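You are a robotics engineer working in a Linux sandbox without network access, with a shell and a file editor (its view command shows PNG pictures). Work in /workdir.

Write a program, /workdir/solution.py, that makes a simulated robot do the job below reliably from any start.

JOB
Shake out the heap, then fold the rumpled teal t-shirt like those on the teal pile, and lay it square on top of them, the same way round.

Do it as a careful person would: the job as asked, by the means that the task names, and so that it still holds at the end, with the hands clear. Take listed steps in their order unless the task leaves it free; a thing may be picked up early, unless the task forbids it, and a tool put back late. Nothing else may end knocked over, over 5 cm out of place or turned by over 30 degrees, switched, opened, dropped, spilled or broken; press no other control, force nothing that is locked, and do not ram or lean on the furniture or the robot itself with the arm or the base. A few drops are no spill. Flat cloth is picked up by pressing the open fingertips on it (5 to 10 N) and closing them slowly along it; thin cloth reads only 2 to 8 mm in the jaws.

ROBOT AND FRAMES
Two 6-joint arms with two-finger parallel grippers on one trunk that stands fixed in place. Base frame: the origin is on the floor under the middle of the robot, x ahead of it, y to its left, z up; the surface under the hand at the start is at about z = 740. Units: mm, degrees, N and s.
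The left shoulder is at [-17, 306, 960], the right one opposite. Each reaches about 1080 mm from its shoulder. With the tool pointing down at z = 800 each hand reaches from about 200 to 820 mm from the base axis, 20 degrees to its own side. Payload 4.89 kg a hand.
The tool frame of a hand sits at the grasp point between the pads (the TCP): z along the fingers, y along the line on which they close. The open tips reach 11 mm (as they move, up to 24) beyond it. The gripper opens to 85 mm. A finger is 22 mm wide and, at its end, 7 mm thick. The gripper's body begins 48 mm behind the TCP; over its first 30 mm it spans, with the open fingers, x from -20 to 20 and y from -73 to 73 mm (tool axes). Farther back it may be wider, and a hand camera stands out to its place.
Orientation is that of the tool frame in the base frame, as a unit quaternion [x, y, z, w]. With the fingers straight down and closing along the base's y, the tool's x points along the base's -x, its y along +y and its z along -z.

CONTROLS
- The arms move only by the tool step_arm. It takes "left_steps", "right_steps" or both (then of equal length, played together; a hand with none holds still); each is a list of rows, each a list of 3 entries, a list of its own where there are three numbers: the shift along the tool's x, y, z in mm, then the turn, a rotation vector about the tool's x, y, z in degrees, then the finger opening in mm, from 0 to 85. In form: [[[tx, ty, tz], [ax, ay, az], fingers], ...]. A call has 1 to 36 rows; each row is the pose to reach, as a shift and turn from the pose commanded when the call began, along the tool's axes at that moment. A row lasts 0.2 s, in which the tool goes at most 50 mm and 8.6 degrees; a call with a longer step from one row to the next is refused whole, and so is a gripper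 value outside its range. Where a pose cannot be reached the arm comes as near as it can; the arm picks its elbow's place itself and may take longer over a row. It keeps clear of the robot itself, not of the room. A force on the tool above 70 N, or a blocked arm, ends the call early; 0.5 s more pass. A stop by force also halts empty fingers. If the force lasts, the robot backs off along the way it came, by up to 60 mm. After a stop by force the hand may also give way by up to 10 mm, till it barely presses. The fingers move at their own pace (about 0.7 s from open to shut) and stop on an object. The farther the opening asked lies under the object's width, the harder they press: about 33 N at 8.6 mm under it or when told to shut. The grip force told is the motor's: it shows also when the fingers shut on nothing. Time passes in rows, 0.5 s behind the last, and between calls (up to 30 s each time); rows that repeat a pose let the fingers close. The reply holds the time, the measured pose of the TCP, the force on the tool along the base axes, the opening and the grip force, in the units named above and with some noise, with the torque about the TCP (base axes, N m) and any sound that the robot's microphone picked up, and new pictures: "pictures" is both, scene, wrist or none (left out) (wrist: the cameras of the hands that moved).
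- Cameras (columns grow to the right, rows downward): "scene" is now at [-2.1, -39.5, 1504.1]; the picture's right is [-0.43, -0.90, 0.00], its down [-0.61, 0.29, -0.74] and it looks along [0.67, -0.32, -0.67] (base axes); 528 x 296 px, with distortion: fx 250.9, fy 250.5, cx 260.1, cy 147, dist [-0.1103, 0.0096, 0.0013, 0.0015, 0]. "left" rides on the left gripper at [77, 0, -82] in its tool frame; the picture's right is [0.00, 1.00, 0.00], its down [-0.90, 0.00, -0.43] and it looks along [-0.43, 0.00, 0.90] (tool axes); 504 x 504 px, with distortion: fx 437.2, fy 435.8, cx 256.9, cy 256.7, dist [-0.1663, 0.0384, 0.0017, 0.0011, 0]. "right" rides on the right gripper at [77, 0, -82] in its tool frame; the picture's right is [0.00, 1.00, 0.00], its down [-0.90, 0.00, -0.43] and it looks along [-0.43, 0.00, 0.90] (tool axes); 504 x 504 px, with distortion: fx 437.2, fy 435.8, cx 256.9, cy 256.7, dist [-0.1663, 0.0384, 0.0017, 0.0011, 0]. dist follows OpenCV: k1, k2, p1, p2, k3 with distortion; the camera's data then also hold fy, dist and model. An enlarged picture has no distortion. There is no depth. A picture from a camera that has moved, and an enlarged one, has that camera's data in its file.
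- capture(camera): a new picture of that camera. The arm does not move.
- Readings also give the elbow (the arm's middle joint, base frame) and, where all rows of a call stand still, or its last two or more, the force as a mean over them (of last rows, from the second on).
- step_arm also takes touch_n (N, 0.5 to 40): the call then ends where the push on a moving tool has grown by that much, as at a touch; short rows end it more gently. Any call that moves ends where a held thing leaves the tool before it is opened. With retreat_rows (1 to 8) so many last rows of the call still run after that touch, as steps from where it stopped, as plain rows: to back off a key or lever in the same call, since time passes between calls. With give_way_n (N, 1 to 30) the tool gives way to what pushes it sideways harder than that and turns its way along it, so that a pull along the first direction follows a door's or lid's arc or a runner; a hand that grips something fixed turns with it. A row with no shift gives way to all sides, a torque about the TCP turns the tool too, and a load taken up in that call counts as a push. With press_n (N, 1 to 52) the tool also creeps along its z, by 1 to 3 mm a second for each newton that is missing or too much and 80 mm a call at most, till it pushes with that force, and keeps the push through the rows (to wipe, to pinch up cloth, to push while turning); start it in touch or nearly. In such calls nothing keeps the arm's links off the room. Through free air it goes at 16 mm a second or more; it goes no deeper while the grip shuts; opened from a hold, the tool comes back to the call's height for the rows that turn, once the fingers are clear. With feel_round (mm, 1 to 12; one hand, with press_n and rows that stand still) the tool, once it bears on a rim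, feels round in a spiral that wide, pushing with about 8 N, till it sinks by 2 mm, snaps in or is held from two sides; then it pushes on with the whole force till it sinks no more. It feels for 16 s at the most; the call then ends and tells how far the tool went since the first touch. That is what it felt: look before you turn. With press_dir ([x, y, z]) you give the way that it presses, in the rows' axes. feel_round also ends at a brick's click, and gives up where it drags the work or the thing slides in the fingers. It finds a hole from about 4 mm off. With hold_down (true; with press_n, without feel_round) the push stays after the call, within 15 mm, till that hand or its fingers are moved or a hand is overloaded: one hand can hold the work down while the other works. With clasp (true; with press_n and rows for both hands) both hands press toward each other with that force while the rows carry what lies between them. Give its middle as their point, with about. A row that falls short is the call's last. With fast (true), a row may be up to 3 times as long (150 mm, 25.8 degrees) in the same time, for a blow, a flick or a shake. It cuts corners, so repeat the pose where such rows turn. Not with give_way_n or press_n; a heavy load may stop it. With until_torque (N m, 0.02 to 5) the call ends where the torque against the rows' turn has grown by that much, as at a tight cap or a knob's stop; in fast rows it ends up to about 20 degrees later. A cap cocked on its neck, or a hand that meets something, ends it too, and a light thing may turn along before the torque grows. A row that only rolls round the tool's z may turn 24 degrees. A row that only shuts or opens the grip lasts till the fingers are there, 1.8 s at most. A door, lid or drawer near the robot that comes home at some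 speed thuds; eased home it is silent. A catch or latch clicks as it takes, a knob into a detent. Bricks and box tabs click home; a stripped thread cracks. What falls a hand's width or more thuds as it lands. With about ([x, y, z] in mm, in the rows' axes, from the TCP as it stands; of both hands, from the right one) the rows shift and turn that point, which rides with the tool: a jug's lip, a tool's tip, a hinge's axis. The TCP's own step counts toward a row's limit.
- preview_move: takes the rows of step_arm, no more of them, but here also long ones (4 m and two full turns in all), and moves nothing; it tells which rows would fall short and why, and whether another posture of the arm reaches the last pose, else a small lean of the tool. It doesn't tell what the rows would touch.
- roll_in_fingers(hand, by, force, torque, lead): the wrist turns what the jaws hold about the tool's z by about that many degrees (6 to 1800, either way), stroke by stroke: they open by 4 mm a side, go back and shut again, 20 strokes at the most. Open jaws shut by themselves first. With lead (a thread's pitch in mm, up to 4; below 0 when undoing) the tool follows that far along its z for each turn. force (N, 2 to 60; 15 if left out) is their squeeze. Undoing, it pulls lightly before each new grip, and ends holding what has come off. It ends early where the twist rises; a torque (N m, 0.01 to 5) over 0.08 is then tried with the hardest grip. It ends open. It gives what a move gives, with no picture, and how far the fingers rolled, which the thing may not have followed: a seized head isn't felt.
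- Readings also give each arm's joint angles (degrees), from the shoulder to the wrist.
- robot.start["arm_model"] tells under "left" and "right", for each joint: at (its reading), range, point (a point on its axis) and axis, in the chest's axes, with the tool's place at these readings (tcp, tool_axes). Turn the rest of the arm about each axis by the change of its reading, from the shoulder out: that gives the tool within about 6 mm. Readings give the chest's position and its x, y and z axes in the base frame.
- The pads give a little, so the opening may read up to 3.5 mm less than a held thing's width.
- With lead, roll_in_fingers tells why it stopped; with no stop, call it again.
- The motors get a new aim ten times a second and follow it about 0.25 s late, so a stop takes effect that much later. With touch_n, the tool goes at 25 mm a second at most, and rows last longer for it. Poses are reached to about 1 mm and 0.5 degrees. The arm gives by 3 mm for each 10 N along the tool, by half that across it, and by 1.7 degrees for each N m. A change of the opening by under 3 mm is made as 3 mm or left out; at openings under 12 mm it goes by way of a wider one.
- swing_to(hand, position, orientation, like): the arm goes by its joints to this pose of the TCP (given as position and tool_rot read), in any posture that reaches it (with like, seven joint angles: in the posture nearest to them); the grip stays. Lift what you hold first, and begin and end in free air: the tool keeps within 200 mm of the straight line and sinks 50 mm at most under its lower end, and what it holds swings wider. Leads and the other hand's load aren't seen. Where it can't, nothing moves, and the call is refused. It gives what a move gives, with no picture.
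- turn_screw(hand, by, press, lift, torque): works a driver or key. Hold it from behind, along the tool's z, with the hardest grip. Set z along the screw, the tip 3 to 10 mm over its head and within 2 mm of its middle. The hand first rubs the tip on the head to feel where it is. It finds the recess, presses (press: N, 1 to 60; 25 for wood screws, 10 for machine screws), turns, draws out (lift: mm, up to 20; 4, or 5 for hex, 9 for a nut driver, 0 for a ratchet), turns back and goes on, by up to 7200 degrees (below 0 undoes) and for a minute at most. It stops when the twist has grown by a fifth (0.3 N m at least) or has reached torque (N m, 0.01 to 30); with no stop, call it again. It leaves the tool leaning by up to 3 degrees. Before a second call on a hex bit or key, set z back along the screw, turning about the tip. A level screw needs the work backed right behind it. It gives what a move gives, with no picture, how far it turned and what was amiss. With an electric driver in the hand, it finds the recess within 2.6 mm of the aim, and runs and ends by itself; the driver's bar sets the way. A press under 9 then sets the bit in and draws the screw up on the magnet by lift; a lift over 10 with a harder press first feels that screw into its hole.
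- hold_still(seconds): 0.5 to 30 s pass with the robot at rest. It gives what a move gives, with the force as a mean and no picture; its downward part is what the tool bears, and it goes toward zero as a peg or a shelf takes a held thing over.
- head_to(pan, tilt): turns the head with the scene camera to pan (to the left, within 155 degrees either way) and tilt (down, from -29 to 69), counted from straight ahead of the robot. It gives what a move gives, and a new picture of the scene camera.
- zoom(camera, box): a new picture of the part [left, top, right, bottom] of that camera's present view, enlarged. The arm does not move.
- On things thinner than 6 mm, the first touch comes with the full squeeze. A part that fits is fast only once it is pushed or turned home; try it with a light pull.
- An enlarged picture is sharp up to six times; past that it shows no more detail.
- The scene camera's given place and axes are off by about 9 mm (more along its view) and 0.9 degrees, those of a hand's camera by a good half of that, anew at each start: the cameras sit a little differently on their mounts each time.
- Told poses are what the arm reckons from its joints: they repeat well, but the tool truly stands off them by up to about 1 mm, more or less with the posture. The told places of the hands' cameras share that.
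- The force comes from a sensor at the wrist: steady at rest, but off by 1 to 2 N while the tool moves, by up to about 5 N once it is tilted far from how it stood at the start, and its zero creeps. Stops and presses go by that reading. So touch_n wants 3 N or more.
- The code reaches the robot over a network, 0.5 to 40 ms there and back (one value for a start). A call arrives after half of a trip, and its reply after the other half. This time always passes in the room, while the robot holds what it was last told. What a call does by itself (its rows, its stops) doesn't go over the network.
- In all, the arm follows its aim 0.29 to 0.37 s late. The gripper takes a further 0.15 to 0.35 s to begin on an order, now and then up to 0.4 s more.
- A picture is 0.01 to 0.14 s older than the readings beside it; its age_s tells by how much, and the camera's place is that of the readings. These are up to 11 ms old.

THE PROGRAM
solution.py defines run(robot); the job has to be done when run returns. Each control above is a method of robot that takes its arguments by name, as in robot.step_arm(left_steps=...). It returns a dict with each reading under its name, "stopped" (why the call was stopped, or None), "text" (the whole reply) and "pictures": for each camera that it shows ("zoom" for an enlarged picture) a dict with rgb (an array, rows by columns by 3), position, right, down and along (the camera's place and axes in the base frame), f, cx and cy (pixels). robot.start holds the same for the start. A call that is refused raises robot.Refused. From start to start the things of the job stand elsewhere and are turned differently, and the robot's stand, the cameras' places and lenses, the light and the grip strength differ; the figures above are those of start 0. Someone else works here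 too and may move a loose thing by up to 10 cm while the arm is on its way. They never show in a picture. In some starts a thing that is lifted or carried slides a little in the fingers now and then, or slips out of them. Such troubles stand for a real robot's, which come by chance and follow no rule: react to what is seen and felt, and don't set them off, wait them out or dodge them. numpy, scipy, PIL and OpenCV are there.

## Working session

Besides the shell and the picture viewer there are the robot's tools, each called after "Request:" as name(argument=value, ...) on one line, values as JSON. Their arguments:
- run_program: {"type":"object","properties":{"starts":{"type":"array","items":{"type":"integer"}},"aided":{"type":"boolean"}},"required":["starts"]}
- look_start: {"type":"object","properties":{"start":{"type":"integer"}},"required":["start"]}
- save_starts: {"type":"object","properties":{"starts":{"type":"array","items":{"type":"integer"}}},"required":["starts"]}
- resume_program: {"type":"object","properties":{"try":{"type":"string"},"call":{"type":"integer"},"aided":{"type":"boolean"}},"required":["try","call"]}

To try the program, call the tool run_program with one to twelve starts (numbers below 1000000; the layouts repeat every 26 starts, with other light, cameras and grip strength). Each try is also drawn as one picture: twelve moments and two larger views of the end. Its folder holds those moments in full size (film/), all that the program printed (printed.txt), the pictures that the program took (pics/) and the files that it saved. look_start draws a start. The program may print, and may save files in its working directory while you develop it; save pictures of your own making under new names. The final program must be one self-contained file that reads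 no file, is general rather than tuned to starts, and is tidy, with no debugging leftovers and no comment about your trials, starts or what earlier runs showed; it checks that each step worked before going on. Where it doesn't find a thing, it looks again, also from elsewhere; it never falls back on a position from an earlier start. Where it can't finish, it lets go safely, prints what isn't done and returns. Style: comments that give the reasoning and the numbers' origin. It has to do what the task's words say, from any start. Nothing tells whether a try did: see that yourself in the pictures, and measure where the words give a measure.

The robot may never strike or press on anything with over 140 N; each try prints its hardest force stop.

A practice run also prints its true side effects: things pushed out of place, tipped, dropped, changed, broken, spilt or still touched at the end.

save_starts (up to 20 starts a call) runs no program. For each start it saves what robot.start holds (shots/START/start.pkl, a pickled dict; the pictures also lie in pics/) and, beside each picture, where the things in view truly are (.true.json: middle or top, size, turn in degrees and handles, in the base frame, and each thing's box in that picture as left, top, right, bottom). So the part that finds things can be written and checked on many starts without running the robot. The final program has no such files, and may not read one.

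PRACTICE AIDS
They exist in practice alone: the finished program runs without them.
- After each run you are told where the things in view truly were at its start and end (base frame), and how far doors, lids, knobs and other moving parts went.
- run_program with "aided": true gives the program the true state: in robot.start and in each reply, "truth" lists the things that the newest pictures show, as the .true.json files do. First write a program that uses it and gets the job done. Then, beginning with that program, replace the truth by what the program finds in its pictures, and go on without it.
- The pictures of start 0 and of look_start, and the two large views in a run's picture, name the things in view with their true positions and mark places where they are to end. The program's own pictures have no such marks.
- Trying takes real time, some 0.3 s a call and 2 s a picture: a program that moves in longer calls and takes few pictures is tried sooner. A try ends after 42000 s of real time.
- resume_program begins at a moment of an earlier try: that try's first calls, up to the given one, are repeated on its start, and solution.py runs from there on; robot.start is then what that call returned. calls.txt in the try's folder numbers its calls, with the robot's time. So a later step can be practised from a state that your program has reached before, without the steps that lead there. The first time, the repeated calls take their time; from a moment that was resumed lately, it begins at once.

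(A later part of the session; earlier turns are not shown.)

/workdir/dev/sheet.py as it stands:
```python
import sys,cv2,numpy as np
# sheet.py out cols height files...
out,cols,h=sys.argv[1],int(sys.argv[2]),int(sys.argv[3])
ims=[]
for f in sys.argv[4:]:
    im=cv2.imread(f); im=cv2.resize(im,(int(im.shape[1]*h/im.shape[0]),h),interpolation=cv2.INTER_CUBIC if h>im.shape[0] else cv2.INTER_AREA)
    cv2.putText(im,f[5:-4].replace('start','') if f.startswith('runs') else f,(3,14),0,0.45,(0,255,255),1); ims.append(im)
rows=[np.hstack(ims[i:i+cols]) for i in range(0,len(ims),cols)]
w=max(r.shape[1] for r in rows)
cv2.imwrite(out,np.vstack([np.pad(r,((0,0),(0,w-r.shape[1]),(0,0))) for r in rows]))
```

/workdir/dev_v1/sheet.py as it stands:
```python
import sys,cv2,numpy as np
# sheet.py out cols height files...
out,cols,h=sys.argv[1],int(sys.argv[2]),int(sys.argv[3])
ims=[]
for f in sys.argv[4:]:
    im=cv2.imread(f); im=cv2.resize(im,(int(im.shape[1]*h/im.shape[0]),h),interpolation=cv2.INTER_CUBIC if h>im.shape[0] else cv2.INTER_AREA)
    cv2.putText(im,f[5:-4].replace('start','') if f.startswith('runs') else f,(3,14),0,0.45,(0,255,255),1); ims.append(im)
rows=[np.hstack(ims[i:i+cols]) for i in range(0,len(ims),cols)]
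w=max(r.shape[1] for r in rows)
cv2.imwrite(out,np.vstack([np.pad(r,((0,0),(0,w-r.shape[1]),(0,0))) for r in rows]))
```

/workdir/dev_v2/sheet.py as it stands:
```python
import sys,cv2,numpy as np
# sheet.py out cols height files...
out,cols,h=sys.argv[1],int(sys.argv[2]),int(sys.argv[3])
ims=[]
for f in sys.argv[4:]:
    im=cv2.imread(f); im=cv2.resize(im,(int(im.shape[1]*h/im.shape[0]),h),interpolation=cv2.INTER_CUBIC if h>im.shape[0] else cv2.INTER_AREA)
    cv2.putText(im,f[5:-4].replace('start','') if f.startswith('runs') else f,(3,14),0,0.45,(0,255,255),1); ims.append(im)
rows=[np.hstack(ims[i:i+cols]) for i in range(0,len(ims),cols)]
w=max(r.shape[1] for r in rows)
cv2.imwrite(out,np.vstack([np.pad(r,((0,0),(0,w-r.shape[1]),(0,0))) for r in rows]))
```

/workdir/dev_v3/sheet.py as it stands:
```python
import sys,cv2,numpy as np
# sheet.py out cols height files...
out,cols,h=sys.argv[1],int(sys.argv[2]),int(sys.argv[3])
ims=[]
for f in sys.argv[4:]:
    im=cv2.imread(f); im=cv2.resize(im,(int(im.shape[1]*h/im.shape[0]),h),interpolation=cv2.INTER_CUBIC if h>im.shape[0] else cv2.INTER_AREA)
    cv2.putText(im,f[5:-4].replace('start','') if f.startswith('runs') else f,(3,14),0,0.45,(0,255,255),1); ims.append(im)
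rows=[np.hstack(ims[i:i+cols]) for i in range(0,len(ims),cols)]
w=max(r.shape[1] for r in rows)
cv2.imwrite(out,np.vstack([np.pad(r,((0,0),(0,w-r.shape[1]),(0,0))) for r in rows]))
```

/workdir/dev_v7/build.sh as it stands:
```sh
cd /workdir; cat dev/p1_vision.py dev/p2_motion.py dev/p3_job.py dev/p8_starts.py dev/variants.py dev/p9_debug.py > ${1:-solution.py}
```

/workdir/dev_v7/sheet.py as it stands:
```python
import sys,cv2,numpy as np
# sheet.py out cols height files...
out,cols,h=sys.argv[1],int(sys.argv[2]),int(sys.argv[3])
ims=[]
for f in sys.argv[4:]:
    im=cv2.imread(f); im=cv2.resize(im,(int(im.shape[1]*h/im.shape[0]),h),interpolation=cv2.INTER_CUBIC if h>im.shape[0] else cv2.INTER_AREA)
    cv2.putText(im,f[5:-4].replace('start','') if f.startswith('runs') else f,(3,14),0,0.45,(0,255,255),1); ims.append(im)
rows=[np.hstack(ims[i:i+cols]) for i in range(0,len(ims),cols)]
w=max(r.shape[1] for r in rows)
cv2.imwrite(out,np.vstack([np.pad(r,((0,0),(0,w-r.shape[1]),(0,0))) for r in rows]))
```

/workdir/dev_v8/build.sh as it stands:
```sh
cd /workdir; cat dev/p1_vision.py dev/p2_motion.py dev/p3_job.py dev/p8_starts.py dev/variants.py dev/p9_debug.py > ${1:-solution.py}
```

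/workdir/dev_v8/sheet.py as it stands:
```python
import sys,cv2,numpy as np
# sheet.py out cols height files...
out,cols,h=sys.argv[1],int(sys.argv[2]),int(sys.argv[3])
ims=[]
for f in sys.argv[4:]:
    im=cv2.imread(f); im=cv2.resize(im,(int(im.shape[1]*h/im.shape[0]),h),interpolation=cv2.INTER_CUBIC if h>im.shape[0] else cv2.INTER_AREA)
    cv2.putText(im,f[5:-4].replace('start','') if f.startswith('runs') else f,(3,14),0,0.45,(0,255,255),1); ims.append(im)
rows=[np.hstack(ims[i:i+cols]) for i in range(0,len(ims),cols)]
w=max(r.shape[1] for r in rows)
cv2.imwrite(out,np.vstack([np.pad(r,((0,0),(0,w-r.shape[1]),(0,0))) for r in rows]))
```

```bash
cd /workdir; sed -n 331,650p dev/p3_job.py; cat dev/p4_run.py
```

```text
                   for hand, pose in free.items()})
        self.stand_clear(free)
        if keep:
            self.trail(keep[0])
            self.stand_clear()

    # ---- shaking out

    def misses(self, corner):
        return sum(np.linalg.norm(corner['place'] - place) < 25 for place in self.missed)

    def choose_corners(self, shape):
        """Two sharp corners that the hands reach, or None: toward the aims, else on opposite sides.

        Sharp ones are cuffs or hem corners rather than the round ends of folds.
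        """
        def worth(pair):                 # in mm
            a, b = (corner['place'] for corner in pair)
            flaws = sum(4 * max(0, corner['tip'] - 124) + 60 * self.misses(corner) for corner in pair)
            if self.aims is None:
                return np.linalg.norm(a - b) + abs(wrap(pair[0]['inward'] - pair[1]['inward'])) / 2 - flaws
            return -2 * min(np.linalg.norm(np.subtract(way, self.aims), axis=1).sum() for way in ((a, b), (b, a))) - flaws

        corners = shape.corners(130 if self.aims is None else 150)       # a corner that was let go may have curled
        pairs = [(a, b) for a in corners for b in corners if np.linalg.norm(a['place'] - b['place']) > 130 and uncrossed(a['place'], b['place'])]
        for pair in sorted(pairs, key=worth, reverse=True)[:4]:
            poses = dict(zip(HANDS, map(self.corner_pose, HANDS, pair)))
            if all(poses.values()) and self.arms.keep_apart([{hand: pose.raised(130) for hand, pose in poses.items()}, poses] + self.way_up(poses)):
                return dict(zip(HANDS, pair))
        return None

    def way_up(self, poses):
        """From the table to the shaking place; first a little toward the lane, which eases the left arm at the end of its reach."""
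        rise = {hand: pose.but(xy=pose.tip[:2] + 75 * unit(bearing([400, self.lane] - pose.tip[:2])), z=TABLE + 130) for hand, pose in poses.items()}
        return [rise, self.pair(*SHAKE_AT, min(np.linalg.norm(poses['left'].tip - poses['right'].tip), CUFF_SPAN), 90)]

    def draw_out(self, shape):
        """Where two hands find no hold, one takes the sharpest corner and draws the shirt out along the lane."""
        for corner in sorted(shape.corners(175), key=lambda corner: corner['angle'] + 30 * self.misses(corner)):
            hand = 'left' if corner['place'][1] > 0 else 'right'
            if self.corner_pose(hand, corner):
                self.stand_clear()
                self.take_corners({hand: corner})
                self.trail(hand)
                return self.find_shirt()
        raise Setback('no corner of the shirt is in reach')

    def shake_and_lay(self, span, way):
        """Two quick beats at the shaking place, then down onto the table by that way."""
        x, z = SHAKE_AT
        beats = [self.pair(x + dx, z + dz, span, 90) for dx, dz in ((0, 0), (-55, 35), (45, -35), (-55, 35), (45, -35), (0, 0), (0, 0))]
        self.arms.play({hand: [beat[hand] for beat in beats] for hand in HANDS}, fast=True)
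        self.check_hold(HANDS)
        self.shaken, self.laid_out, self.near_pile = True, False, False
        self.follow([self.pair(x, z, span, 90) for x, z in way])
        self.let_go(HANDS, CORNER_JAW)
        return self.survey([way[-1][0] - 190, self.lane])

    def shake_out(self, shape, way=LAY_AWAY):
        """Lifts the shirt by two corners, pulls it taut between them, shakes it and lays it down by that way."""
        arms, corners = self.arms, self.choose_corners(shape)
        if not corners:
            return self.draw_out(shape)
        self.take_corners(corners)
        self.follow(self.way_up(arms.pose))
        for _ in range(3):               # apart till the cloth pulls; a fold that slips open can feel like that too
            self.follow([self.pair(*SHAKE_AT, CUFF_SPAN + 30, 90)], stride=10, touch_n=3)
            if not arms.reply['stopped'] or arms.reply['right_ft_force'][1] - arms.reply['left_ft_force'][1] > 3:
                break
        span = arms.span() - (14 if arms.reply['stopped'] else 0)        # a stop comes 0.25 s late, at 50 mm a second
        shape = self.shake_and_lay(span, way)
        # What hangs lowest is always a cuff or a hem corner. Should another shake be needed, it takes
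        # that and the corner that hung lowest before; so the corners change, and no twist builds up.
        keep = min(HANDS, key=lambda hand: corners[hand]['place'][0])
        self.aims = self.pair(*way[-1], span)[keep].tip[:2], HUNG_LOWEST
        return shape

    def shake_by_collar(self, shape, frame):
        """Undoes a fold that has gone wrong: just beside the collar the hands hold no flap."""
        w = COLLAR_TIPS / 2 + 4
        self.take(shape, {hand: self.pinch_pose(hand, frame.at(-24, SIDE[hand] * w), [bearing(frame.along) - 90 * SIDE[hand]], CORNER_JAW)
                          for hand in HANDS}, 5, firm=True)
        span = self.arms.span()
        self.follow([self.pair(*SHAKE_AT, span, 90)])
        shape = self.shake_and_lay(span, LAY_NEAR)
        self.aims = CUFFS_ASIDE
        return shape

    def lay_out(self, shape, hem):
        """Lifts the shirt by its hem and lays it down toward the robot, face up."""
        ends = np.array([corner['place'] for corner in hem])
        frame = Frame(ends.mean(axis=0), leftward(ends[1] - ends[0]))
        # The face comes up if the left hand takes the corner that is left when the face is seen.
        if len(shape.print) > 1000:
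            facing = 1
        elif frame.of(shape.outline)[:, 0].max() > SHIRT_LENGTH - 40:
            facing = -1
        else:                            # the collar may lie over the print: no telling yet
            facing = 1 if abs(bearing(frame.along)) < 90 else -1
        w = np.linalg.norm(ends[1] - ends[0]) / 2 - HEM_JAW              # a pinch at the very corner tucks it in
        # Where the arms would have to cross for that, the shirt is first laid out face down, then turned.
        hem_near = abs(bearing(frame.along)) < 45
        for way in (facing,) if hem_near else (facing, -facing):
            spots = {hand: frame.at(17, way * SIDE[hand] * w) for hand in HANDS}
            poses = {hand: self.pinch_pose(hand, xy, [bearing(way * frame.along)], HEM_JAW) for hand, xy in spots.items()}
            stages = [self.pair(x, z, 2 * w) for x, z in LAY_TOWARD]
            if (uncrossed(*spots.values()) and all(poses.values())
                    and self.arms.keep_apart([{hand: pose.raised(HOVER) for hand, pose in poses.items()}, poses, stages[0]])):
                self.take(shape, poses, 3)
                self.follow([self.pair(x, z, self.arms.span()) for x, z in LAY_TOWARD])
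                self.let_go(HANDS, HEM_JAW)
                self.laid_out = True
                return self.survey([500, self.lane])
        # Shaken by its right side, it comes to lie across, with the hem where the hands may change over.
        right_cuff, left_cuff = (frame.at((ARMPIT + SHIRT_LENGTH) / 2, side * CUFF_SPAN / 2) for side in (-1, 1))
        self.aims = right_cuff, frame.at(0, -SHIRT_WIDTH / 2) if hem_near else left_cuff
        return self.shake_out(shape, LAY_NEAR if hem_near else LAY_AWAY)

    # ---- folding

    def fold_side(self, shirt, side):
        """Turns one side under: the hands take the line of the fold at the hem and at the shoulder."""
        frame, first = shirt.frame, shirt.reach[-side] > OPEN_SIDE
        half = self.pile.width / 2
        if first:
            at_hem = at_shoulder = half - FIRST_INSET
        else:                            # within bounds, or the collar would not stay in the middle
            at_hem, at_shoulder = (np.clip(2 * half - SECOND_INSET - shirt.edge(-side, s), half - 9, half + 4) for s in (0, shirt.length))
        near, far = HANDS[::side]        # each arm keeps to its own side of the other
        spots = {near: frame.at(shirt.end(-1, side * at_hem) + FROM_HEM, side * (at_hem + FLARE)),
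                 far: frame.at(shirt.end(1, side * at_shoulder) - FROM_SHOULDER, side * at_shoulder)}
        self.take(shirt.shape, {hand: self.pinch_pose(hand, xy, [bearing(frame.along)], SIDE_JAW) for hand, xy in spots.items()}, 3)
        start = dict(self.arms.pose)
        inward, (across, up) = -side * frame.across, FIRST_LIFT if first else SECOND_LIFT
        apart = {near: -STRETCH / 2 * frame.along, far: STRETCH / 2 * frame.along}

        def at(way, height):
            return {hand: reaching(hand, pose.but(xy=pose.tip[:2] + apart[hand] + way * across * inward, z=TABLE + max(height * up, 7)))
                    for hand, pose in start.items()}

        # Inward as much as up, so that the rest of the shirt is not pulled along.
        self.follow([at(0.5, 0.5), at(1, 1)], stride=40)
        # Down till the sleeve touches, then back at a slope that lays it flat.
        self.follow([at(0.97, 0.77), at(0.45, 0.35), at(0, 0)], stride=25)
        self.sweep_off({hand: pose.but(jaw=20) for hand, pose in at(-35 / across, 0).items()})
        return self.survey(frame.at(shirt.length / 2, 15 * side * first), 6 if first else 10)

    def on_pile_at(self, s, height, spread, toe=LEAST_TOE_IN, jaw=0.0):
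        """Both hands side by side over the pile, their cameras outward, their fingers pointing inward by toe."""
        frame = self.pile.frame
        # Within 250 mm of the right arm's first axis the left camera meets that shoulder; a degree of lean gains 2.3 mm.
        lean = np.clip((275 - np.linalg.norm(frame.at(s, 0) - SHOULDER['right'][:2])) / 2.3, 0, 34)
        z = self.pile_top + height + jaw / 2 * np.sin(np.radians(lean))  # one finger then hangs lower
        return {hand: reaching(hand, Pose([*frame.at(s, SIDE[hand] * spread), z], bearing(frame.along) - 90 * SIDE[hand],
                                          -SIDE[hand] * toe * frame.across - lean * frame.along, jaw)) for hand in HANDS}

    def put_on_pile(self, strip):
        """Makes the last fold in the air and draws the shirt onto the pile, fold first."""
        try:                             # someone may have moved the pile meanwhile
            self.pile = self.measure_pile([self.look_down_on_pile()], self.pile.frame.origin)
        except Setback:
            self.find_pile()
        frame, length = strip.frame, self.pile.length
        poses = {hand: Pose([*frame.at(strip.length / 2 - length, SIDE[hand] * STRIP_SPREAD), TABLE], bearing(frame.along) - 90 * SIDE[hand], jaw=STRIP_JAW)
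                 for hand in HANDS}
        self.arms.move({hand: pose.but(xy=pose.tip[:2] + 40 * SIDE[hand] * frame.across, z=TABLE + 200) for hand, pose in poses.items()})
        self.take(strip.shape, poses, 8, firm=True)
        start = dict(self.arms.pose)
        spread, hang = self.arms.span() / 2, length - STRIP_JAW / 2      # the pinch has gathered the rest
        # Up and toward the collar, which stays where it is while the hem half swings in under.
        lifted = {hand: pose.but(xy=pose.tip[:2] + 0.7 * hang * frame.along, z=TABLE + hang, lean=-SIDE[hand] * TOE_IN * frame.across)
                  for hand, pose in start.items()}
        self.follow([lifted, {hand: pose.raised(25) for hand, pose in lifted.items()}])
        self.near_pile = True
        end = length / 2 - hang - 3      # the rounded fold ends short of where it is let go
        stages = [self.on_pile_at(end + way * hang, height * hang, spread, TOE_IN) for way, height in DRAW]
        self.follow(stages[:1])
        self.follow(stages[1:] + [self.on_pile_at(end, PACKET, spread)], stride=30)
        self.on_pile = True
        self.sweep_off(self.on_pile_at(end - 25, PACKET, spread, jaw=30))

    # ---- checking the result

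    def look_at_stack(self):
        """The outline of the pile with the shirt on it, whose edges are some 8 mm under the shirt's top."""
        found = shapes([self.look_down_on_pile()], around(self.pile.frame.origin, 220), self.pile_top + PACKET - 8)
        if not found:
            raise Setback('the pile is not in view')
        return min(found, key=lambda shape: np.linalg.norm(shape.middle - self.pile.frame.origin))

    def excess(self, stack):
        """How far the stack stands out beyond the pile: rows (fold, right) and (collar, left)."""
        now, then = self.pile.frame.of(stack.outline), self.pile.frame.of(self.pile.shape.outline)
        return np.array([then.min(axis=0) - now.min(axis=0), now.max(axis=0) - then.max(axis=0)]) - PILE_RIM

    def square_up(self, stack):
        """Nudges in the shoulders, which widen in the air. A push of over 25 mm would raise a crease."""
        p = self.pile.frame.of(stack.outline)
        stages = [{}, {}, {}, {}, {}, {}]
        for hand in HANDS:
            s, w = p[np.argmax(SIDE[hand] * p[:, 1])] * [1, SIDE[hand]]
            # The fingers are 22 mm wide; most of a push springs back.
            push = np.clip(2.5 * (w - self.pile.width / 2 - 4), -5, 25)
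            for stage, (beside, height) in zip(stages, ((35, 150), (35, 14), (15, 14), (11 - push, 14), (35, 14), (35, 150))):
                stage[hand] = self.on_pile_at(np.clip(s, -40, 65), height, w + beside, 20, 30)[hand]
        self.arms.move({hand: [stage[hand] for stage in stages] for hand in HANDS})

    def smooth(self, stack, tips, by):
        """Pulls out a pleat that runs down from the collar: the fingertips press on both shoulders and part."""
        s = self.pile.frame.of(collar_of(stack, self.pile.frame))[0] - 42    # both open fingertips then stand on cloth

        def at(hand, height, out=0):
            return self.on_pile_at(s, height, STRIP_SPREAD + 4 + SIDE[hand] * np.mean(tips) + out, jaw=CORNER_JAW)[hand]

        self.arms.move({hand: [at(hand, 150, 30), at(hand, PACKET + 25), at(hand, PACKET)] for hand in HANDS})
        self.arms.play({hand: [at(hand, PACKET, out) for out in np.r_[np.zeros(6), np.linspace(0, by / 2, 6)]] for hand in HANDS}, press_n=SMOOTH_FORCE)
        self.arms.move({hand: [at(hand, PACKET + 25, by / 2), at(hand, 150, 30)] for hand in HANDS})

    def inspect(self):
        """Squares the shirt up if it needs that; returns what is still amiss, or None."""
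        stack = self.look_at_stack()
        sides = self.excess(stack)[:, 1]
        if max(sides.sum(), sides.max()) > TOLERANCE / 2 and sides.max() < TOLERANCE + 8:    # a nudge gains 8 mm at best
            self.square_up(stack)
            stack = self.look_at_stack()
        excess, frame = self.excess(stack), self.pile.frame
        if not stack.whole or np.abs(excess).max() > TOLERANCE:
            return 'the shirt lies off the edges of the pile'
        if np.abs(excess.sum(axis=0)).max() > TOLERANCE:
            return 'the shirt is not the size of the others'
        if Oblong(stack, frame.along).overhang > STICKING_OUT:
            return 'something sticks out'
        if abs(frame.of(collar_of(stack, frame))[1]) > TOLERANCE or len(stack.print) < 1000:
            return 'the collar does not show in the middle'
        return None

    def take_off_pile(self):
        """Takes the shirt by its fold back to the lane, and lays it there as it lay on the pile."""
        length = self.pile.length
        s = STRIP_JAW / 2 - length / 2 + 8           # both fingertips over the pile's top, where they can't grip it
        self.arms.move(self.on_pile_at(s, 150, STRIP_SPREAD + 40, jaw=STRIP_JAW))
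        self.on_pile = False
        self.pinch(self.on_pile_at(s, 0, STRIP_SPREAD, jaw=STRIP_JAW - 10), PACKET, least=0.5, firm=False)
        span = self.arms.span()
        self.follow([self.on_pile_at(s + 0.6 * length, length + 20, span / 2)]
                    + [self.pair(x, z, span, 90) for x, z in ((650, length + 40), (650, length - 40), (440, 40), (420, PACKET - 6))])
        self.let_go(HANDS, 40)
        self.near_pile = False
        return self.survey([510, self.lane], 15)

    # ---- the whole job

    def choose_step(self, shape):
        """The step that the shirt needs next, and what that step works from."""
        if not self.shaken:
            return self.shake_out, shape

        def fresh(step, times):          # a step that has not helped so many times in a row makes way for another
            return self.tried[-times:] != [step.__name__] * times

        shirt = Spread(shape)
        # Beyond these bounds a hand would not reach the hem or the far shoulder, or a sleeve would meet the pile.
        if self.laid_out and shirt.straight and 240 < shirt.frame.origin[0] < 340 and abs(shape.middle[1] - self.lane) < 70:
            strip = Oblong(shape, shirt.frame.along)
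            flaw = max(abs(strip.width - self.pile.width), abs(strip.frame.of(shirt.frame.at(shirt.length, 0))[1]))
            if flaw < STRIP_TOLERANCE and strip.overhang < STICKING_OUT and fresh(self.put_on_pile, 3):
                return self.put_on_pile, strip
            # A flap narrower than the jaws' opening can't be turned under.
            if sum(shirt.reach.values()) > self.pile.width + SIDE_JAW and fresh(self.fold_side, 4):
                return self.fold_side, shirt, max((1, -1), key=lambda side: min(shirt.reach[side], OPEN_SIDE))
        hem, collar = find_hem(shape), find_collar(shape)
        # Just laid out face up and yet too short: the hem is rolled, and stays so while it is held.
        rolled = collar and not shirt.straight and self.tried[-1] == 'lay_out'
        if hem and not rolled and fresh(self.lay_out, 4):
            return self.lay_out, shape, hem
        if rolled or (shirt.straight and min(shirt.reach.values()) > SHIRT_WIDTH / 2 + 15):      # or both sleeves show
            self.aims = CUFFS_ASIDE
        elif collar and shirt.straight and 'shake_by_collar' not in self.tried[-3:]:
            return self.shake_by_collar, shape, collar
        return (self.shake_out if fresh(self.shake_out, 5) else self.draw_out), shape

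    def do(self):
        """Returns None when the job is done, else what is amiss."""
        shape, amiss, redone = None, 'the shirt is not folded', 0
        for _ in range(ROUNDS):
            try:
                if self.pile is None:
                    self.calibrate_hands()
                    self.find_pile()
                elif not self.on_pile:
                    step, *arguments = self.choose_step(shape or self.find_shirt())
                    self.tried.append(step.__name__)
                    shape = step(*arguments)
                else:
                    amiss = self.inspect()
                    if amiss is None or redone == 2:
                        break
                    print('Again, since %s.' % amiss)
                    redone, amiss = redone + 1, 'the shirt is not on the pile'
                    shape = self.take_off_pile()
            except (Setback, self.robot.Refused) as setback:
                print('Setback: %s.' % setback)
                shape = None
                self.settle()
        self.settle()
        return amiss

    def settle(self):
        """Gets the hands empty and clear, whatever has happened."""
        for gently in (True, True, False):
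            try:
                return self.put_down(gently)
            except (Setback, self.robot.Refused) as setback:
                print('Setback while letting go: %s.' % setback)


def run(robot):
    amiss = Job(robot).do()
    print('Not done: %s.' % amiss if amiss else 'The shirt lies folded on the pile.')
```

```bash
cd /workdir; cat dev/p9_debug.py dev/p9_smooth.py; cat dev/p8_starts.py | cut -c1-200; cat dev/mock.py
```

```text
# ================= practice layer (not in the final program)
import time, pickle, traceback
T0 = time.time()
V, NV, JOB, FIRED, WHERE = {}, [0], [None], set(), []
np.set_printoptions(precision=1, suppress=True, linewidth=200)
class Enough(BaseException): pass
def note(*a):
    print(*[round(float(x), 1) if isinstance(x, (float, np.floating)) else x for x in a])
def state(job, tag):
    r = job.arms.reply
    print('[%s] real %d t %.0f' % (tag, time.time() - T0, r['t']), *['%s z%.1f F%.1f o%.1f g%.0f' % (h[0].upper(), r[h + '_position'][2], r[h + '_ft_force'][2], r[h + '_opening'], r[h + '_grasp_force']) for h in HANDS])
def truth(job, r=None):
    for t in (r or job.arms.reply).get('truth', []):
        if t['name'] == 'teal t-shirt':
            print('    truth', {k: (np.array(v, int).tolist() if k in ('own_corners', 'corners', 'neck', 'centre') else v) for k, v in t.items() if k not in ('name', 'box')})
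def piles(job, r=None, tag=''):
    print('    piles', tag, [(t['centre'], t.get('yaw')) for t in (r or job.arms.reply).get('truth', []) if t['name'] != 'teal t-shirt'])
def debug_view(job, shape, xy, z=None, half=(270, 290)):
    NV[0] += 1
    cams = [job.hand_camera(h) for h in HANDS if h in job.arms.reply['pictures']]
    xs = np.arange(xy[0] + half[0], xy[0] - half[0], -1.); ys = np.arange(xy[1] + half[1], xy[1] - half[1], -1.)
    Y, X = np.meshgrid(ys, xs); G = np.dstack([X, Y, np.full_like(X, z or TABLE + 3)])
    im = np.zeros(G.shape, np.uint8); best = np.zeros(X.shape)
    for c in cams:
        u, v = c.pixels(G); st = 1 / np.linalg.norm(G - c.place, axis=2)
        use = (u > 0) & (u < 503) & (v > 0) & (v < c.rows) & (st > best)
        im[use] = cv2.remap(c.rgb, u, v, cv2.INTER_LINEAR)[use]; best[use] = st[use]
    im = cv2.convertScaleAbs(im[:, :, ::-1], alpha=1.4)
    if shape is not None:
        for p in shape.outline[::4]:
            cv2.circle(im, (int(round(ys[0] - p[1])), int(round(xs[0] - p[0]))), 0, (0, 255, 255))
        pickle.dump((shape.outline, shape.print, shape.whole, shape.cut), open('shape%02d.pkl' % NV[0], 'wb'))
    if z and z > 770:
        for p in job.pile.shape.outline[::4]:
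            cv2.circle(im, (int(round(ys[0] - p[1])), int(round(xs[0] - p[0]))), 0, (0, 0, 255))
    cv2.imwrite('top%02d.png' % NV[0], im)
def debug_scene(job, p=None, R=100):
    NV[0] += 1
    if p is None:
        p = np.mean([job.arms.pose[h].tip for h in HANDS], axis=0); p[2] = max(760, p[2] - 100)
    c = Camera(dict(position=[-4, 0, 1492], right=[0, -1, 0], down=[-.766, 0, -.643], along=[.643, 0, -.766], f=251, cx=260, cy=147, rgb=np.zeros((296, 528, 3)), dist=[-.11, .01, 0, 0, 0]))
    u, v = [float(x) for x in c.pixels(np.asarray(p, float))]
    H = int(R * .7); u = np.clip(u, R, 528 - R); v = np.clip(v, H, 296 - H)
    r = job.robot.zoom(camera='scene', box=[int(u - R), int(v - H), int(u + R), int(v + H)])
    cv2.imwrite('side%02d.png' % NV[0], r['pictures']['zoom']['rgb'][:, :, ::-1])
    return r
def wrap_method(name, before=None, after=None):
    inner = getattr(Job, name)
    def outer(job, *a, **k):
        if job.arms.reply['t'] > V.get('cap', 420) and name != 'put_down': raise Enough()
        if name == 'take_off_pile' and V.get('noredo'): raise Enough()
        WHERE.append([name, 0])
        try:
            if before: before(job, *a, **k)
            r = inner(job, *a, **k)
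            if after:
                r2 = after(job, r, *a, **k)
                if r2 is not None: r = r2
            return r
        finally:
            WHERE.pop()
    outer.__name__ = name
    setattr(Job, name, outer)
def after_survey(job, shape, xy, z=3):
    debug_view(job, shape, (shape.outline.min(0) + shape.outline.max(0)) / 2, TABLE + z); state(job, 'survey %d' % NV[0]); truth(job)
    sp = Spread(shape)
    if hasattr(sp, 'reach'):
        q = sp.frame.of(shape.outline)
        prof = lambda sd: np.array([(sd * q[np.abs(q[:, 0] - s) < 4, 1]).max() if (np.abs(q[:, 0] - s) < 4).any() else 0 for s in (20, 100, 200, 270, 330, 375)]).round()
        note('    spread', sp.straight, sp.length, sp.frame.origin, bearing(sp.frame.along), 'L', prof(1), 'R', prof(-1), 'hem', bool(find_hem(shape)))
    else: note('    not spread; hem', bool(find_hem(shape)), 'area', shape.area)
def after_stack(job, shape):
    debug_view(job, shape, job.pile.frame.origin, job.pile_top + PACKET - 8, (170, 150)); state(job, 'stack %d' % NV[0]); truth(job); piles(job)
    note('    excess', job.excess(shape).ravel(), 'overhang', Oblong(shape, job.pile.frame.along).overhang, 'collar', job.pile.frame.of(collar_of(shape, job.pile.frame)), 'print', len(shape.print))
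def after_pile(job, pile, *a):
    note('pile', pile.frame.origin, bearing(pile.frame.along), pile.width, pile.length, 'top', job.pile_top, 'print', len(pile.shape.print)); piles(job)
def before_follow(job, stages, **k):
    owner = [w for w in WHERE[:-1] if w[0] in STEPS][-1]; owner[1] += 1
    COUNT[owner[0]] = COUNT.get(owner[0], 0) + (owner[1] == 1)
    key = (owner[0], COUNT[owner[0]], owner[1])
    for fault in V.get('faults', ()):
        if fault[:3] == key and fault not in FIRED:
            FIRED.add(fault); hands, part = fault[3:]
            n = int(len(stages) * part)
            if n: job.arms.move({h: [s[h] for s in stages[:n]] for h in stages[0]})
            del stages[:n]
            print('FAULT', fault)
            job.arms.move({h: [job.arms.pose[h].but(jaw=j) for j in (30, 30, 30, 30, 30, 0, 0, 0, 0)] for h in hands})
            state(job, 'fault'); debug_scene(job, R=130)
            job.check_hold(HANDS)
def after_follow(job, r, stages, **k):
    owner = [w for w in WHERE[:-1] if w[0] in STEPS][-1]
    if owner[0] == 'put_on_pile' and owner[1] >= 2 and V.get('watch', True):
        piles(job, debug_scene(job), 'follow %d' % owner[1])
def after_inspect(job, r):
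    note('inspect', r)
    if V.get('redo') and 'redo' not in FIRED:
        FIRED.add('redo'); return 'of a test'
def after_shift(shape, cam, xy, z, hide, reach=20, inner=shift_of):
    r = inner(shape, cam, xy, z, hide, reach); note('    shift', xy.round(), r[0], 100 * r[1]); return r
shift_of = after_shift
COUNT = {}
STEPS = ('shake_out', 'shake_and_lay', 'draw_out', 'trail', 'shake_by_collar', 'lay_out', 'fold_side', 'put_on_pile', 'take_off_pile', 'square_up', 'find_shirt', 'put_down')
for name in STEPS:
    wrap_method(name, before=lambda job, *a, name=name: note('>>', name, 't', job.arms.reply['t'], *[x for x in a if isinstance(x, int)]))
wrap_method('survey', after=after_survey)
wrap_method('look_at_stack', after=after_stack)
wrap_method('measure_pile', after=after_pile)
wrap_method('pinch', after=lambda job, r, *a, **k: state(job, 'pinched'))
wrap_method('follow', before_follow, after_follow)
wrap_method('inspect', after=after_inspect)
wrap_method('find_shirt', after=lambda job, shape: debug_view(job, shape, shape.middle))
def after_choose(job, r, shape):
    if V.get('refold') and r[0].__name__ == 'put_on_pile' and 'refold' not in FIRED:
        FIRED.add('refold'); collar = find_collar(shape); print('REFOLD', bool(collar))
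        if collar: return job.shake_by_collar, shape, collar
wrap_method('choose_step', after=after_choose)
def layout_of(robot):
    for t in robot.start.get('truth', []):
        if t['name'] == 'teal t-shirt':
            return int(np.argmin(np.linalg.norm(np.array(HEAPS) - t['centre'][:2], axis=1)))
def run(robot):
    k = layout_of(robot); V.update(VARIANTS.get(k, {})); print('layout', k, V)
    globals().update({a: b for a, b in V.items() if a.isupper()})
    job = Job(robot)
    try:
        print('RESULT', job.do())
        debug_scene(job, [*job.pile.frame.origin, 800], 60)
    except (Exception, Enough):
        print(traceback.format_exc()[-700:], job.arms.reply['text'][:600])
    state(job, 'end')
    for _ in range(40): print(' ' * 100)

import types
def run(robot):
    job = Job(robot)
    t = [t for t in robot.start.get('truth', [])]
    k = round(robot.start['t'], 1); print('t', k)
    xy, yaw, w, l, top = RESUMED[min(RESUMED, key=lambda q: abs(q - k))]
    f = Frame(xy, unit(yaw)); box = np.array([f.at(a * l / 2, b * w / 2) for a, b in ((-1, -1), (1, -1), (1, 1), (-1, 1))])
    job.pile = types.SimpleNamespace(frame=f, width=w, length=l, shape=types.SimpleNamespace(outline=np.concatenate([np.linspace(a, b, 200) for a, b in zip(box, np.roll(box, -1, 0))])))
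    job.pile_top = top; job.lane = 120
    job.arms.pose['right'] = job.arms.measured('right', 90, 24); job.arms.pose['left'] = job.arms.measured('left', -70, 24)
    for _ in range(TIMES):
        stack = job.look_at_stack(); tips = collar_tips(stack, f); note('tips', tips)
        if not tips or tips[0] - tips[1] > 97: break
        job.smooth(stack, tips, COLLAR_TIPS - (tips[0] - tips[1])); state(job, 'smoothed')
    stack = job.look_at_stack(); note('tips', collar_tips(stack, f))
    job.stand_clear(); debug_scene(job, [*xy, 800], 60)
    for _ in range(40): print(' ' * 100)

HEAPS = [[752.0, -382.0], [669.0, -367.0], [672.0, -384.0], [696.0, -459.0], [746.0, -452.0], [709.0, -354.0], [724.0, -357.0], [651.0, -469.0], [732.0, -418.0], [751.0, -403.0], [761.0, -390.0], [732
"""Kinematic stand-in for the robot with a scripted flat shirt: only to catch coding errors."""
import sys,os,pickle,json,numpy as np,cv2,importlib.util
from scipy.spatial.transform import Rotation as Rot
sp=importlib.util.spec_from_file_location('sol',sys.argv[1]); S=importlib.util.module_from_spec(sp); sp.loader.exec_module(S)
class Refused(Exception): pass
half=[(0,160),(255,160),(250,205),(325,240),(385,130),(408,60),(428,50)]
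FLAT=np.array(half+[(s,-w) for s,w in half[::-1]],float)
HEAP=np.array([(36,-123),(101,-70),(85,-50),(100,-20),(110,20),(90,55),(42,77),(-60,106),(-72,75),(-95,64),(-85,40),(-100,10),(-72,-30),(-55,-80),(-27,-98),(5,-92)],float)
class Robot:
    Refused=Refused
    def __init__(s,k):
        s.start=pickle.load(open(f'/workdir/shots/{k}/start.pkl','rb')); s.t=0; s.n=0
        T=json.load(open(f'/workdir/shots/{k}/pics/000_scene.true.json'))['things']
        s.start['truth']=T; s.pile=T[1]; c=np.array(T[0]['centre'][:2]); th=S.bearing(np.array(T[0]['neck'][:2])-c)+22
        s.poly=c+HEAP@Rot.from_euler('z',th,degrees=True).as_matrix()[:2,:2].T
        s.p={h:np.array(s.start[h+'_position']) for h in S.HANDS}; s.r={h:Rot.from_quat(s.start[h+'_tool_rot']) for h in S.HANDS}; s.j={h:85 for h in S.HANDS}
        s.stage=0; s.empty=set()
        s.fing={h:s.start['pictures'][h]['rgb'] for h in S.HANDS}
    def render(s,c,hand=None):
        H,W=(504,504) if hand else (296,528)
        im=np.full((H,W,3),(135,130,132),np.uint8); cam=S.Camera(dict(c,rgb=im))
        def fill(P,z,col):
            P=np.concatenate([np.linspace(a,b,30) for a,b in zip(P,np.roll(P,-1,0))]); u,v=cam.pixels(np.c_[P,np.full(len(P),z)]); ok=u!=-9
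            if ok.sum()>3: cv2.fillPoly(im,[(np.c_[u,v][ok]*16).astype(np.int32)],col,cv2.LINE_AA,4)
        if s.poly is not None: fill(s.poly,743,(40,105,110))
        if s.poly is not None and s.stage>1: fill(np.array([(560,s.y-55),(585,s.y-55),(585,s.y+55),(560,s.y+55)]),743,(200,195,170))
        f=S.Frame(s.pile['centre'][:2],S.unit(s.pile['yaw']+90))
        fill(np.array([f.at(*q) for q in [(-114,-94),(88,-94),(114,-50),(114,50),(88,94),(-114,94)]]),788,(40,105,110))
        for q in ([(-62,-55),(-50,-55),(-50,55),(-62,55)],[(-35,-10),(15,-25),(15,25),(-35,10)]): fill(np.array([f.at(*x) for x in q]),788,(200,195,170))
        if hand:
            for x in ([(60,335),(88,335),(100,385),(50,503),(0,503),(0,420)],[(454,335),(426,335),(414,385),(464,503),(503,503),(503,420)]): cv2.fillPoly(im,[np.array(x)],(20,20,20))
        return dict(c,rgb=im)
    def hcam(s,h):
        r=s.r[h]; return s.render(dict(position=s.p[h]+r.apply([77,0,-82]),right=r.apply([0,1,0]),down=r.apply([-.903,0,-.43]),along=r.apply([-.43,0,.903]),f=437.2,fy=435.8,cx=256.9,cy=256.7,dist=[-.1663,.0384,.0017,.0011,0]),h)
    def rep(s,pics={}):
        d=dict(t=s.t,stopped=None,text='',pictures=pics)
        for h in S.HANDS: d.update({h+'_position':s.p[h].tolist(),h+'_tool_rot':s.r[h].as_quat().tolist(),h+'_opening':max(0 if h in s.empty else 4,s.j[h]),h+'_ft_force':[0,0,0],h+'_grasp_force':30})
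        return d
    def head_to(s,pan,tilt): return s.rep()
    def hold_still(s,seconds): return s.rep()
    def preview_move(s,**k): return dict(text='every row is in reach',stopped=None)
    def capture(s,camera): return s.rep({camera:s.hcam(camera) if camera!='scene' else s.zoom('scene',[0,0,528,296])['pictures']['zoom']})
    def zoom(s,camera,box):
        k=528/(box[2]-box[0])*.95
        return s.rep({'zoom':s.render(dict(position=[-4,0,1492],right=[0,-1,0],down=[-.766,0,-.643],along=[.643,0,-.766],f=251*k,cx=264+(260-(box[0]+box[2])/2)*k,cy=148+(147-(box[1]+box[3])/2)*k))})
    def release(s):
        s.stage+=1; y=(s.p['left'][1]+s.p['right'][1])/2
        if s.stage==1: s.poly=np.array([(465,y+160),(465,y-160),(690,y-160),(700,y-205),(745,y-255),(750,y-160),(750,y+160),(745,y+255),(700,y+205),(690,y+160)])
        if s.stage==2: s.y=y; s.poly=np.c_[283+FLAT[:,0],y+FLAT[:,1]]
        if s.stage in (3,4):
            if y>s.y: s.poly[:,1]=np.minimum(s.poly[:,1],s.y+94)
            else: s.poly[:,1]=np.maximum(s.poly[:,1],s.y-94)
        if s.stage==5: s.poly=None
        if s.stage==6: s.poly=np.array([(400,y-90),(630,y-90),(650,y-53),(630,y),(650,y+53),(630,y+90),(400,y+90)])
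        if s.stage==7: s.stage=1; s.release()
    def step_arm(s,pictures=None,fast=False,touch_n=None,press_n=None,**k):
        rel=False; st=None
        for h in S.HANDS:
            rows=k.get(h+'_steps')
            if not rows: continue
            assert len(rows)<=36; json.dumps(rows)
            if touch_n and len(rows)>3: rows=rows[:len(rows)*2//3]; st='force changed by as much as was asked'
            p0,r0=s.p[h],s.r[h]
            if len(rows)==9 and rows[0][2]==30 and rows[-1][2]==0: s.empty.add(h)
            if press_n: s.empty=set()
            for t,a,j in rows:
                p,r=p0+r0.apply(t),r0*Rot.from_rotvec(a,degrees=True); m=3 if fast else 1
                assert np.linalg.norm(p-s.p[h])<=50*m and np.degrees((s.r[h].inv()*r).magnitude())<=8.6*m and 0<=j<=85,(h,np.linalg.norm(p-s.p[h]),np.degrees((s.r[h].inv()*r).magnitude()))
                rel|=s.j[h]==0 and j>0; s.p[h],s.r[h],s.j[h]=p,r,j
                z=r.apply([0,0,1]); lean=np.degrees(np.arccos(np.clip(-z[2],-1,1)))*S.unit(S.bearing(z)); P=S.Pose(p+24*z,0,lean)
                e=S.wrist_point(h,P)
                if np.linalg.norm(e-S.SHOULDER[h])>815 or e[1]>528 or np.hypot(*(p-242*z-S.SHOULDER[h])[:2])<245: print('   MOCK reach/wall',h,p.round(),np.linalg.norm(e-S.SHOULDER[h]).round(),e.round())
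            n=len(rows)
        s.t+=.2*n+.5
        if rel and not s.empty: s.release()
        r=s.rep({h:s.hcam(h) for h in S.HANDS if pictures and k.get(h+'_steps')}); r['stopped']=st
        return r
os.makedirs('/tmp/mock',exist_ok=True); os.chdir('/tmp/mock')
for k in sys.argv[2:]:
    sp.loader.exec_module(S); S.run(Robot(int(k)))
```

```bash
cd /workdir; sh dev/build.sh /tmp/dbg.py; for k in 0 7 25; do python3 dev/mock.py /tmp/dbg.py $k 2>&1 | grep -E 'MOCK|RESULT|Trace|Error' ; done
sh dev/build.sh solution.py
cat >> solution.py <<'E'
TIMES = 2
RESUMED = {159.4: ((394.8,-332.2), -0.4, 179.5, 221.4, 780.0), 154.4: ((428,-346.1), 3.4, 180.7, 223.0, 776.2), 159.7: ((421.4,-276.5), -19.8, 181.6, 223.7, 776.6)}
E
cat dev/p9_smooth.py >> solution.py; python3 -c "import ast;ast.parse(open('solution.py').read())"; ls runs | grep -E '023_start160|022_start13[13]'; sed -n 55,62p runs/023_start160/calls.txt | cut -c1-150
```

```text
RESULT None
RESULT None
RESULT None
022_start131
022_start133
023_start160
55 153.8 s step_arm
56 153.8 s zoom
57 156.5 s step_arm
58 159.4 s step_arm
59 162.2 s step_arm
60 163.7 s step_arm
61 170.0 s step_arm
62 172.1 s step_arm
```

Request:
resume_program(try="023_start160", call=58, aided=true)

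```text
start 160: the program ran to its end; ended at 176 s after 8 calls; force stops 0; side effects: none; picture: runs/024_start160/film.png
truly, at the start (base frame, mm): teal t-shirt middle [746.0, -452.0, 772.0], its own corners (two of the hem, then the upper outer ends) [[672.0, -424.0, 741.0], [742.0, -446.0, 741.0], [752.0, -562.0, 741.0], [727.0, -359.0, 741.0]], the middle of its top edge [814.0, -506.0, 745.0], 21% lying open; folded teal t-shirt middle [397.0, -330.0, 777.0], turned -90.0 degrees; folded teal t-shirt middle [396.0, -340.0, 756.0], turned -93.0 degrees; shirt board middle [396.0, -335.0, 743.0], turned -92.0 degrees
truly, at the end (base frame, mm): teal t-shirt middle [386.0, -323.0, 803.0], its own corners (two of the hem, then the upper outer ends) [[491.0, -275.0, 790.0], [472.0, -368.0, 793.0], [425.0, -299.0, 814.0], [425.0, -361.0, 800.0]], the middle of its top edge [497.0, -323.0, 789.0], 28% lying open; folded teal t-shirt middle [397.0, -330.0, 777.0], turned -90.0 degrees; folded teal t-shirt middle [396.0, -340.0, 756.0], turned -93.0 degrees; shirt board middle [396.0, -335.0, 743.0], turned -92.0 degrees
```

```bash
cd /workdir; grep -v '^ *$' runs/024_start160/printed.txt | cut -c1-170 | grep -vE 'truth|piles'; ls runs/024_start160; python3 dev/sheet.py view/a.png 4 420 runs/024_start160/top*.png runs/024_start160/side*.png
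```

```text
t 159.4
[stack 1] real 1064 t 160 L z1024.4 F0.2 o23.6 g0 R z1133.2 F-0.1 o23.6 g0
    excess [ 6.3  6.3 -5.7 -5.1] overhang 3.5 collar [104.5  13. ] print 3152
tips (np.float64(41.11463582230427), np.float64(-38.53624524023105))
[smoothed] real 1114 t 169 L z954.4 F0.1 o23.6 g0 R z954.7 F-0.2 o23.6 g0
[stack 2] real 1116 t 171 L z1024.7 F0.4 o23.6 g0 R z1133.6 F-0.4 o23.6 g0
    excess [ 5.   9.8 -3.6  5. ] overhang 4.4 collar [108.2   4.4] print 3660
tips (np.float64(51.505214661599695), np.float64(-45.60061267049932))
[stack 3] real 1118 t 172 L z1024.7 F0.8 o23.6 g0 R z1133.5 F-0.1 o23.6 g0
    excess [ 5.   9.8 -3.6  5. ] overhang 4.3 collar [108.4   3.4] print 3652
tips (np.float64(51.55791605403283), np.float64(-45.553407941269015))
calls.txt
film
film.png
pics
printed.txt
shape01.pkl
shape02.pkl
shape03.pkl
side04.png
solution.py
top01.png
top02.png
top03.png
```

View /workdir/view/a.png

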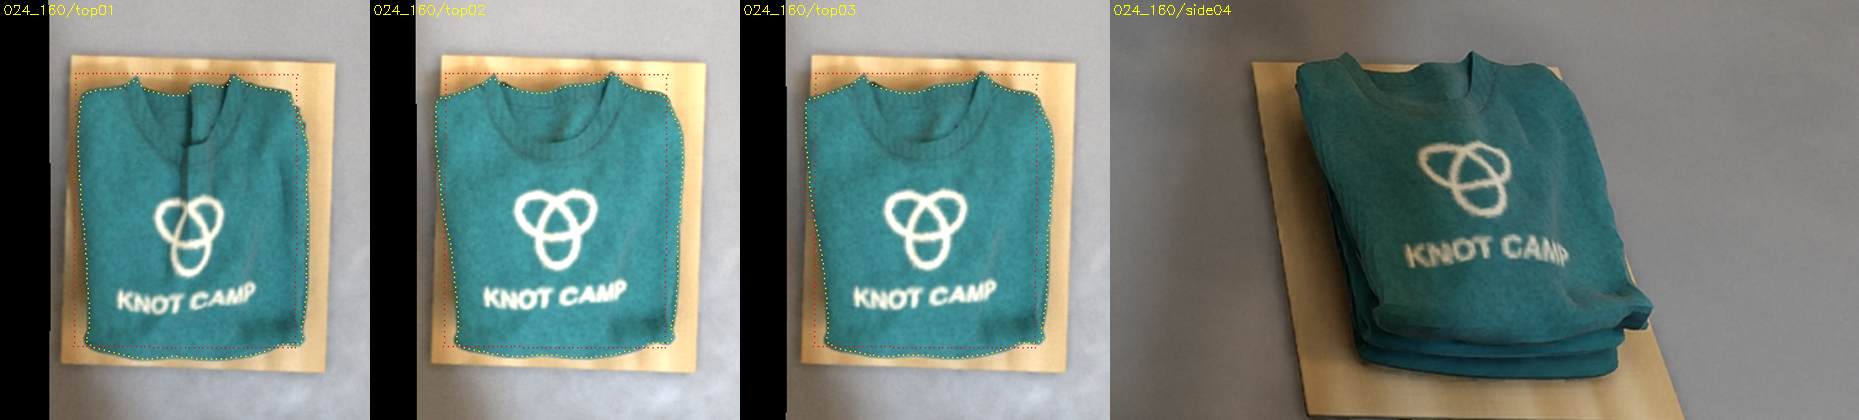

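Request:
resume_program(try="022_start133", call=56, aided=true)

```text
start 133: the program ran to its end; ended at 171 s after 8 calls; force stops 0; side effects: none; picture: runs/025_start133/film.png
truly, at the start (base frame, mm): teal t-shirt middle [696.0, -459.0, 772.0], its own corners (two of the hem, then the upper outer ends) [[621.0, -433.0, 741.0], [691.0, -453.0, 741.0], [705.0, -569.0, 741.0], [674.0, -367.0, 741.0]], the middle of its top edge [765.0, -511.0, 745.0], 21% lying open; folded teal t-shirt middle [427.0, -343.0, 777.0], turned -87.0 degrees; folded teal t-shirt middle [428.0, -350.0, 756.0], turned -90.0 degrees; shirt board middle [426.0, -348.0, 743.0], turned -88.0 degrees
truly, at the end (base frame, mm): teal t-shirt middle [420.0, -349.0, 801.0], its own corners (two of the hem, then the upper outer ends) [[515.0, -316.0, 797.0], [516.0, -390.0, 797.0], [462.0, -304.0, 800.0], [427.0, -353.0, 800.0]], the middle of its top edge [529.0, -338.0, 789.0], 27% lying open; folded teal t-shirt middle [427.0, -343.0, 777.0], turned -87.0 degrees; folded teal t-shirt middle [428.0, -350.0, 756.0], turned -90.0 degrees; shirt board middle [426.0, -348.0, 743.0], turned -88.0 degrees
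```

Request:
resume_program(try="022_start131", call=57, aided=true)

```text
start 131: the program ran to its end; ended at 175 s after 8 calls; force stops 0; side effects: none; picture: runs/026_start131/film.png
truly, at the start (base frame, mm): teal t-shirt middle [669.0, -367.0, 772.0], its own corners (two of the hem, then the upper outer ends) [[590.0, -372.0, 741.0], [662.0, -363.0, 741.0], [719.0, -465.0, 741.0], [613.0, -290.0, 741.0]], the middle of its top edge [753.0, -389.0, 745.0], 21% lying open; folded teal t-shirt middle [423.0, -274.0, 777.0], turned -110.0 degrees; folded teal t-shirt middle [418.0, -279.0, 756.0], turned -113.0 degrees; shirt board middle [420.0, -278.0, 743.0], turned -111.0 degrees
truly, at the end (base frame, mm): teal t-shirt middle [415.0, -275.0, 802.0], its own corners (two of the hem, then the upper outer ends) [[521.0, -270.0, 795.0], [488.0, -341.0, 800.0], [468.0, -239.0, 804.0], [429.0, -288.0, 806.0]], the middle of its top edge [523.0, -311.0, 792.0], 27% lying open; folded teal t-shirt middle [423.0, -274.0, 777.0], turned -110.0 degrees; folded teal t-shirt middle [418.0, -279.0, 756.0], turned -113.0 degrees; shirt board middle [420.0, -278.0, 743.0], turned -111.0 degrees
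```

```bash
cd /workdir; for r in 025_start133 026_start131; do grep -v '^ *$' runs/$r/printed.txt | cut -c1-170 | grep -vE 'truth|piles'; done; python3 dev/sheet.py view/a.png 4 400 runs/025_start133/top*.png runs/025_start133/side*.png runs/026_start131/top*.png runs/026_start131/side*.png
```

```text
t 154.4
[stack 1] real 973 t 156 L z1024.2 F-0.3 o24.0 g0 R z1129.4 F0.9 o23.6 g0
    excess [-3.2 -1.  -1.2 -8. ] overhang 3.7 collar [111.9  -9.3] print 3374
tips (np.float64(44.34490851069898), np.float64(-41.265936701694585))
[smoothed] real 1031 t 164 L z950.1 F-1.8 o24.0 g0 R z950.6 F0.0 o23.6 g0
[stack 2] real 1033 t 166 L z1025.2 F-0.1 o24.0 g0 R z1129.3 F0.0 o23.6 g0
    excess [-3.3  4.9 -2.5 -7.8] overhang 3.4 collar [112.3  -0.2] print 3457
tips (np.float64(52.09767434010017), np.float64(-51.13589413122076))
[stack 3] real 1035 t 167 L z1025.1 F0.1 o24.0 g0 R z1129.3 F-0.5 o23.6 g0
    excess [-3.4  4.9 -2.5 -7.6] overhang 3.3 collar [112.3  -0.2] print 3454
tips (np.float64(52.168529882245146), np.float64(-51.09635604233676))
t 159.7
[stack 1] real 1083 t 161 L z1023.8 F0.4 o24.3 g0 R z1129.2 F-0.2 o24.0 g0
    excess [-8.8 -3.1  7.6 -5. ] overhang 4.5 collar [120.1   4.3] print 3226
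tips (np.float64(47.15449637867987), np.float64(-45.21413607370207))
[smoothed] real 1145 t 169 L z950.1 F0.1 o24.3 g0 R z950.7 F0.3 o24.0 g0
[stack 2] real 1147 t 171 L z1023.9 F0.4 o24.3 g0 R z1130.2 F0.2 o24.0 g0
    excess [-9.3  0.   6.3 -4.2] overhang 5.0 collar [121.5  -0.8] print 3460
tips (np.float64(49.63117805167186), np.float64(-49.923775972625734))
[stack 3] real 1149 t 172 L z1023.9 F0.7 o24.3 g0 R z1130.1 F0.1 o24.0 g0
    excess [-9.3 -0.2  6.7 -4.3] overhang 5.0 collar [121.6  -0.6] print 3448
tips (np.float64(49.32304625759918), np.float64(-50.16929358412797))
```

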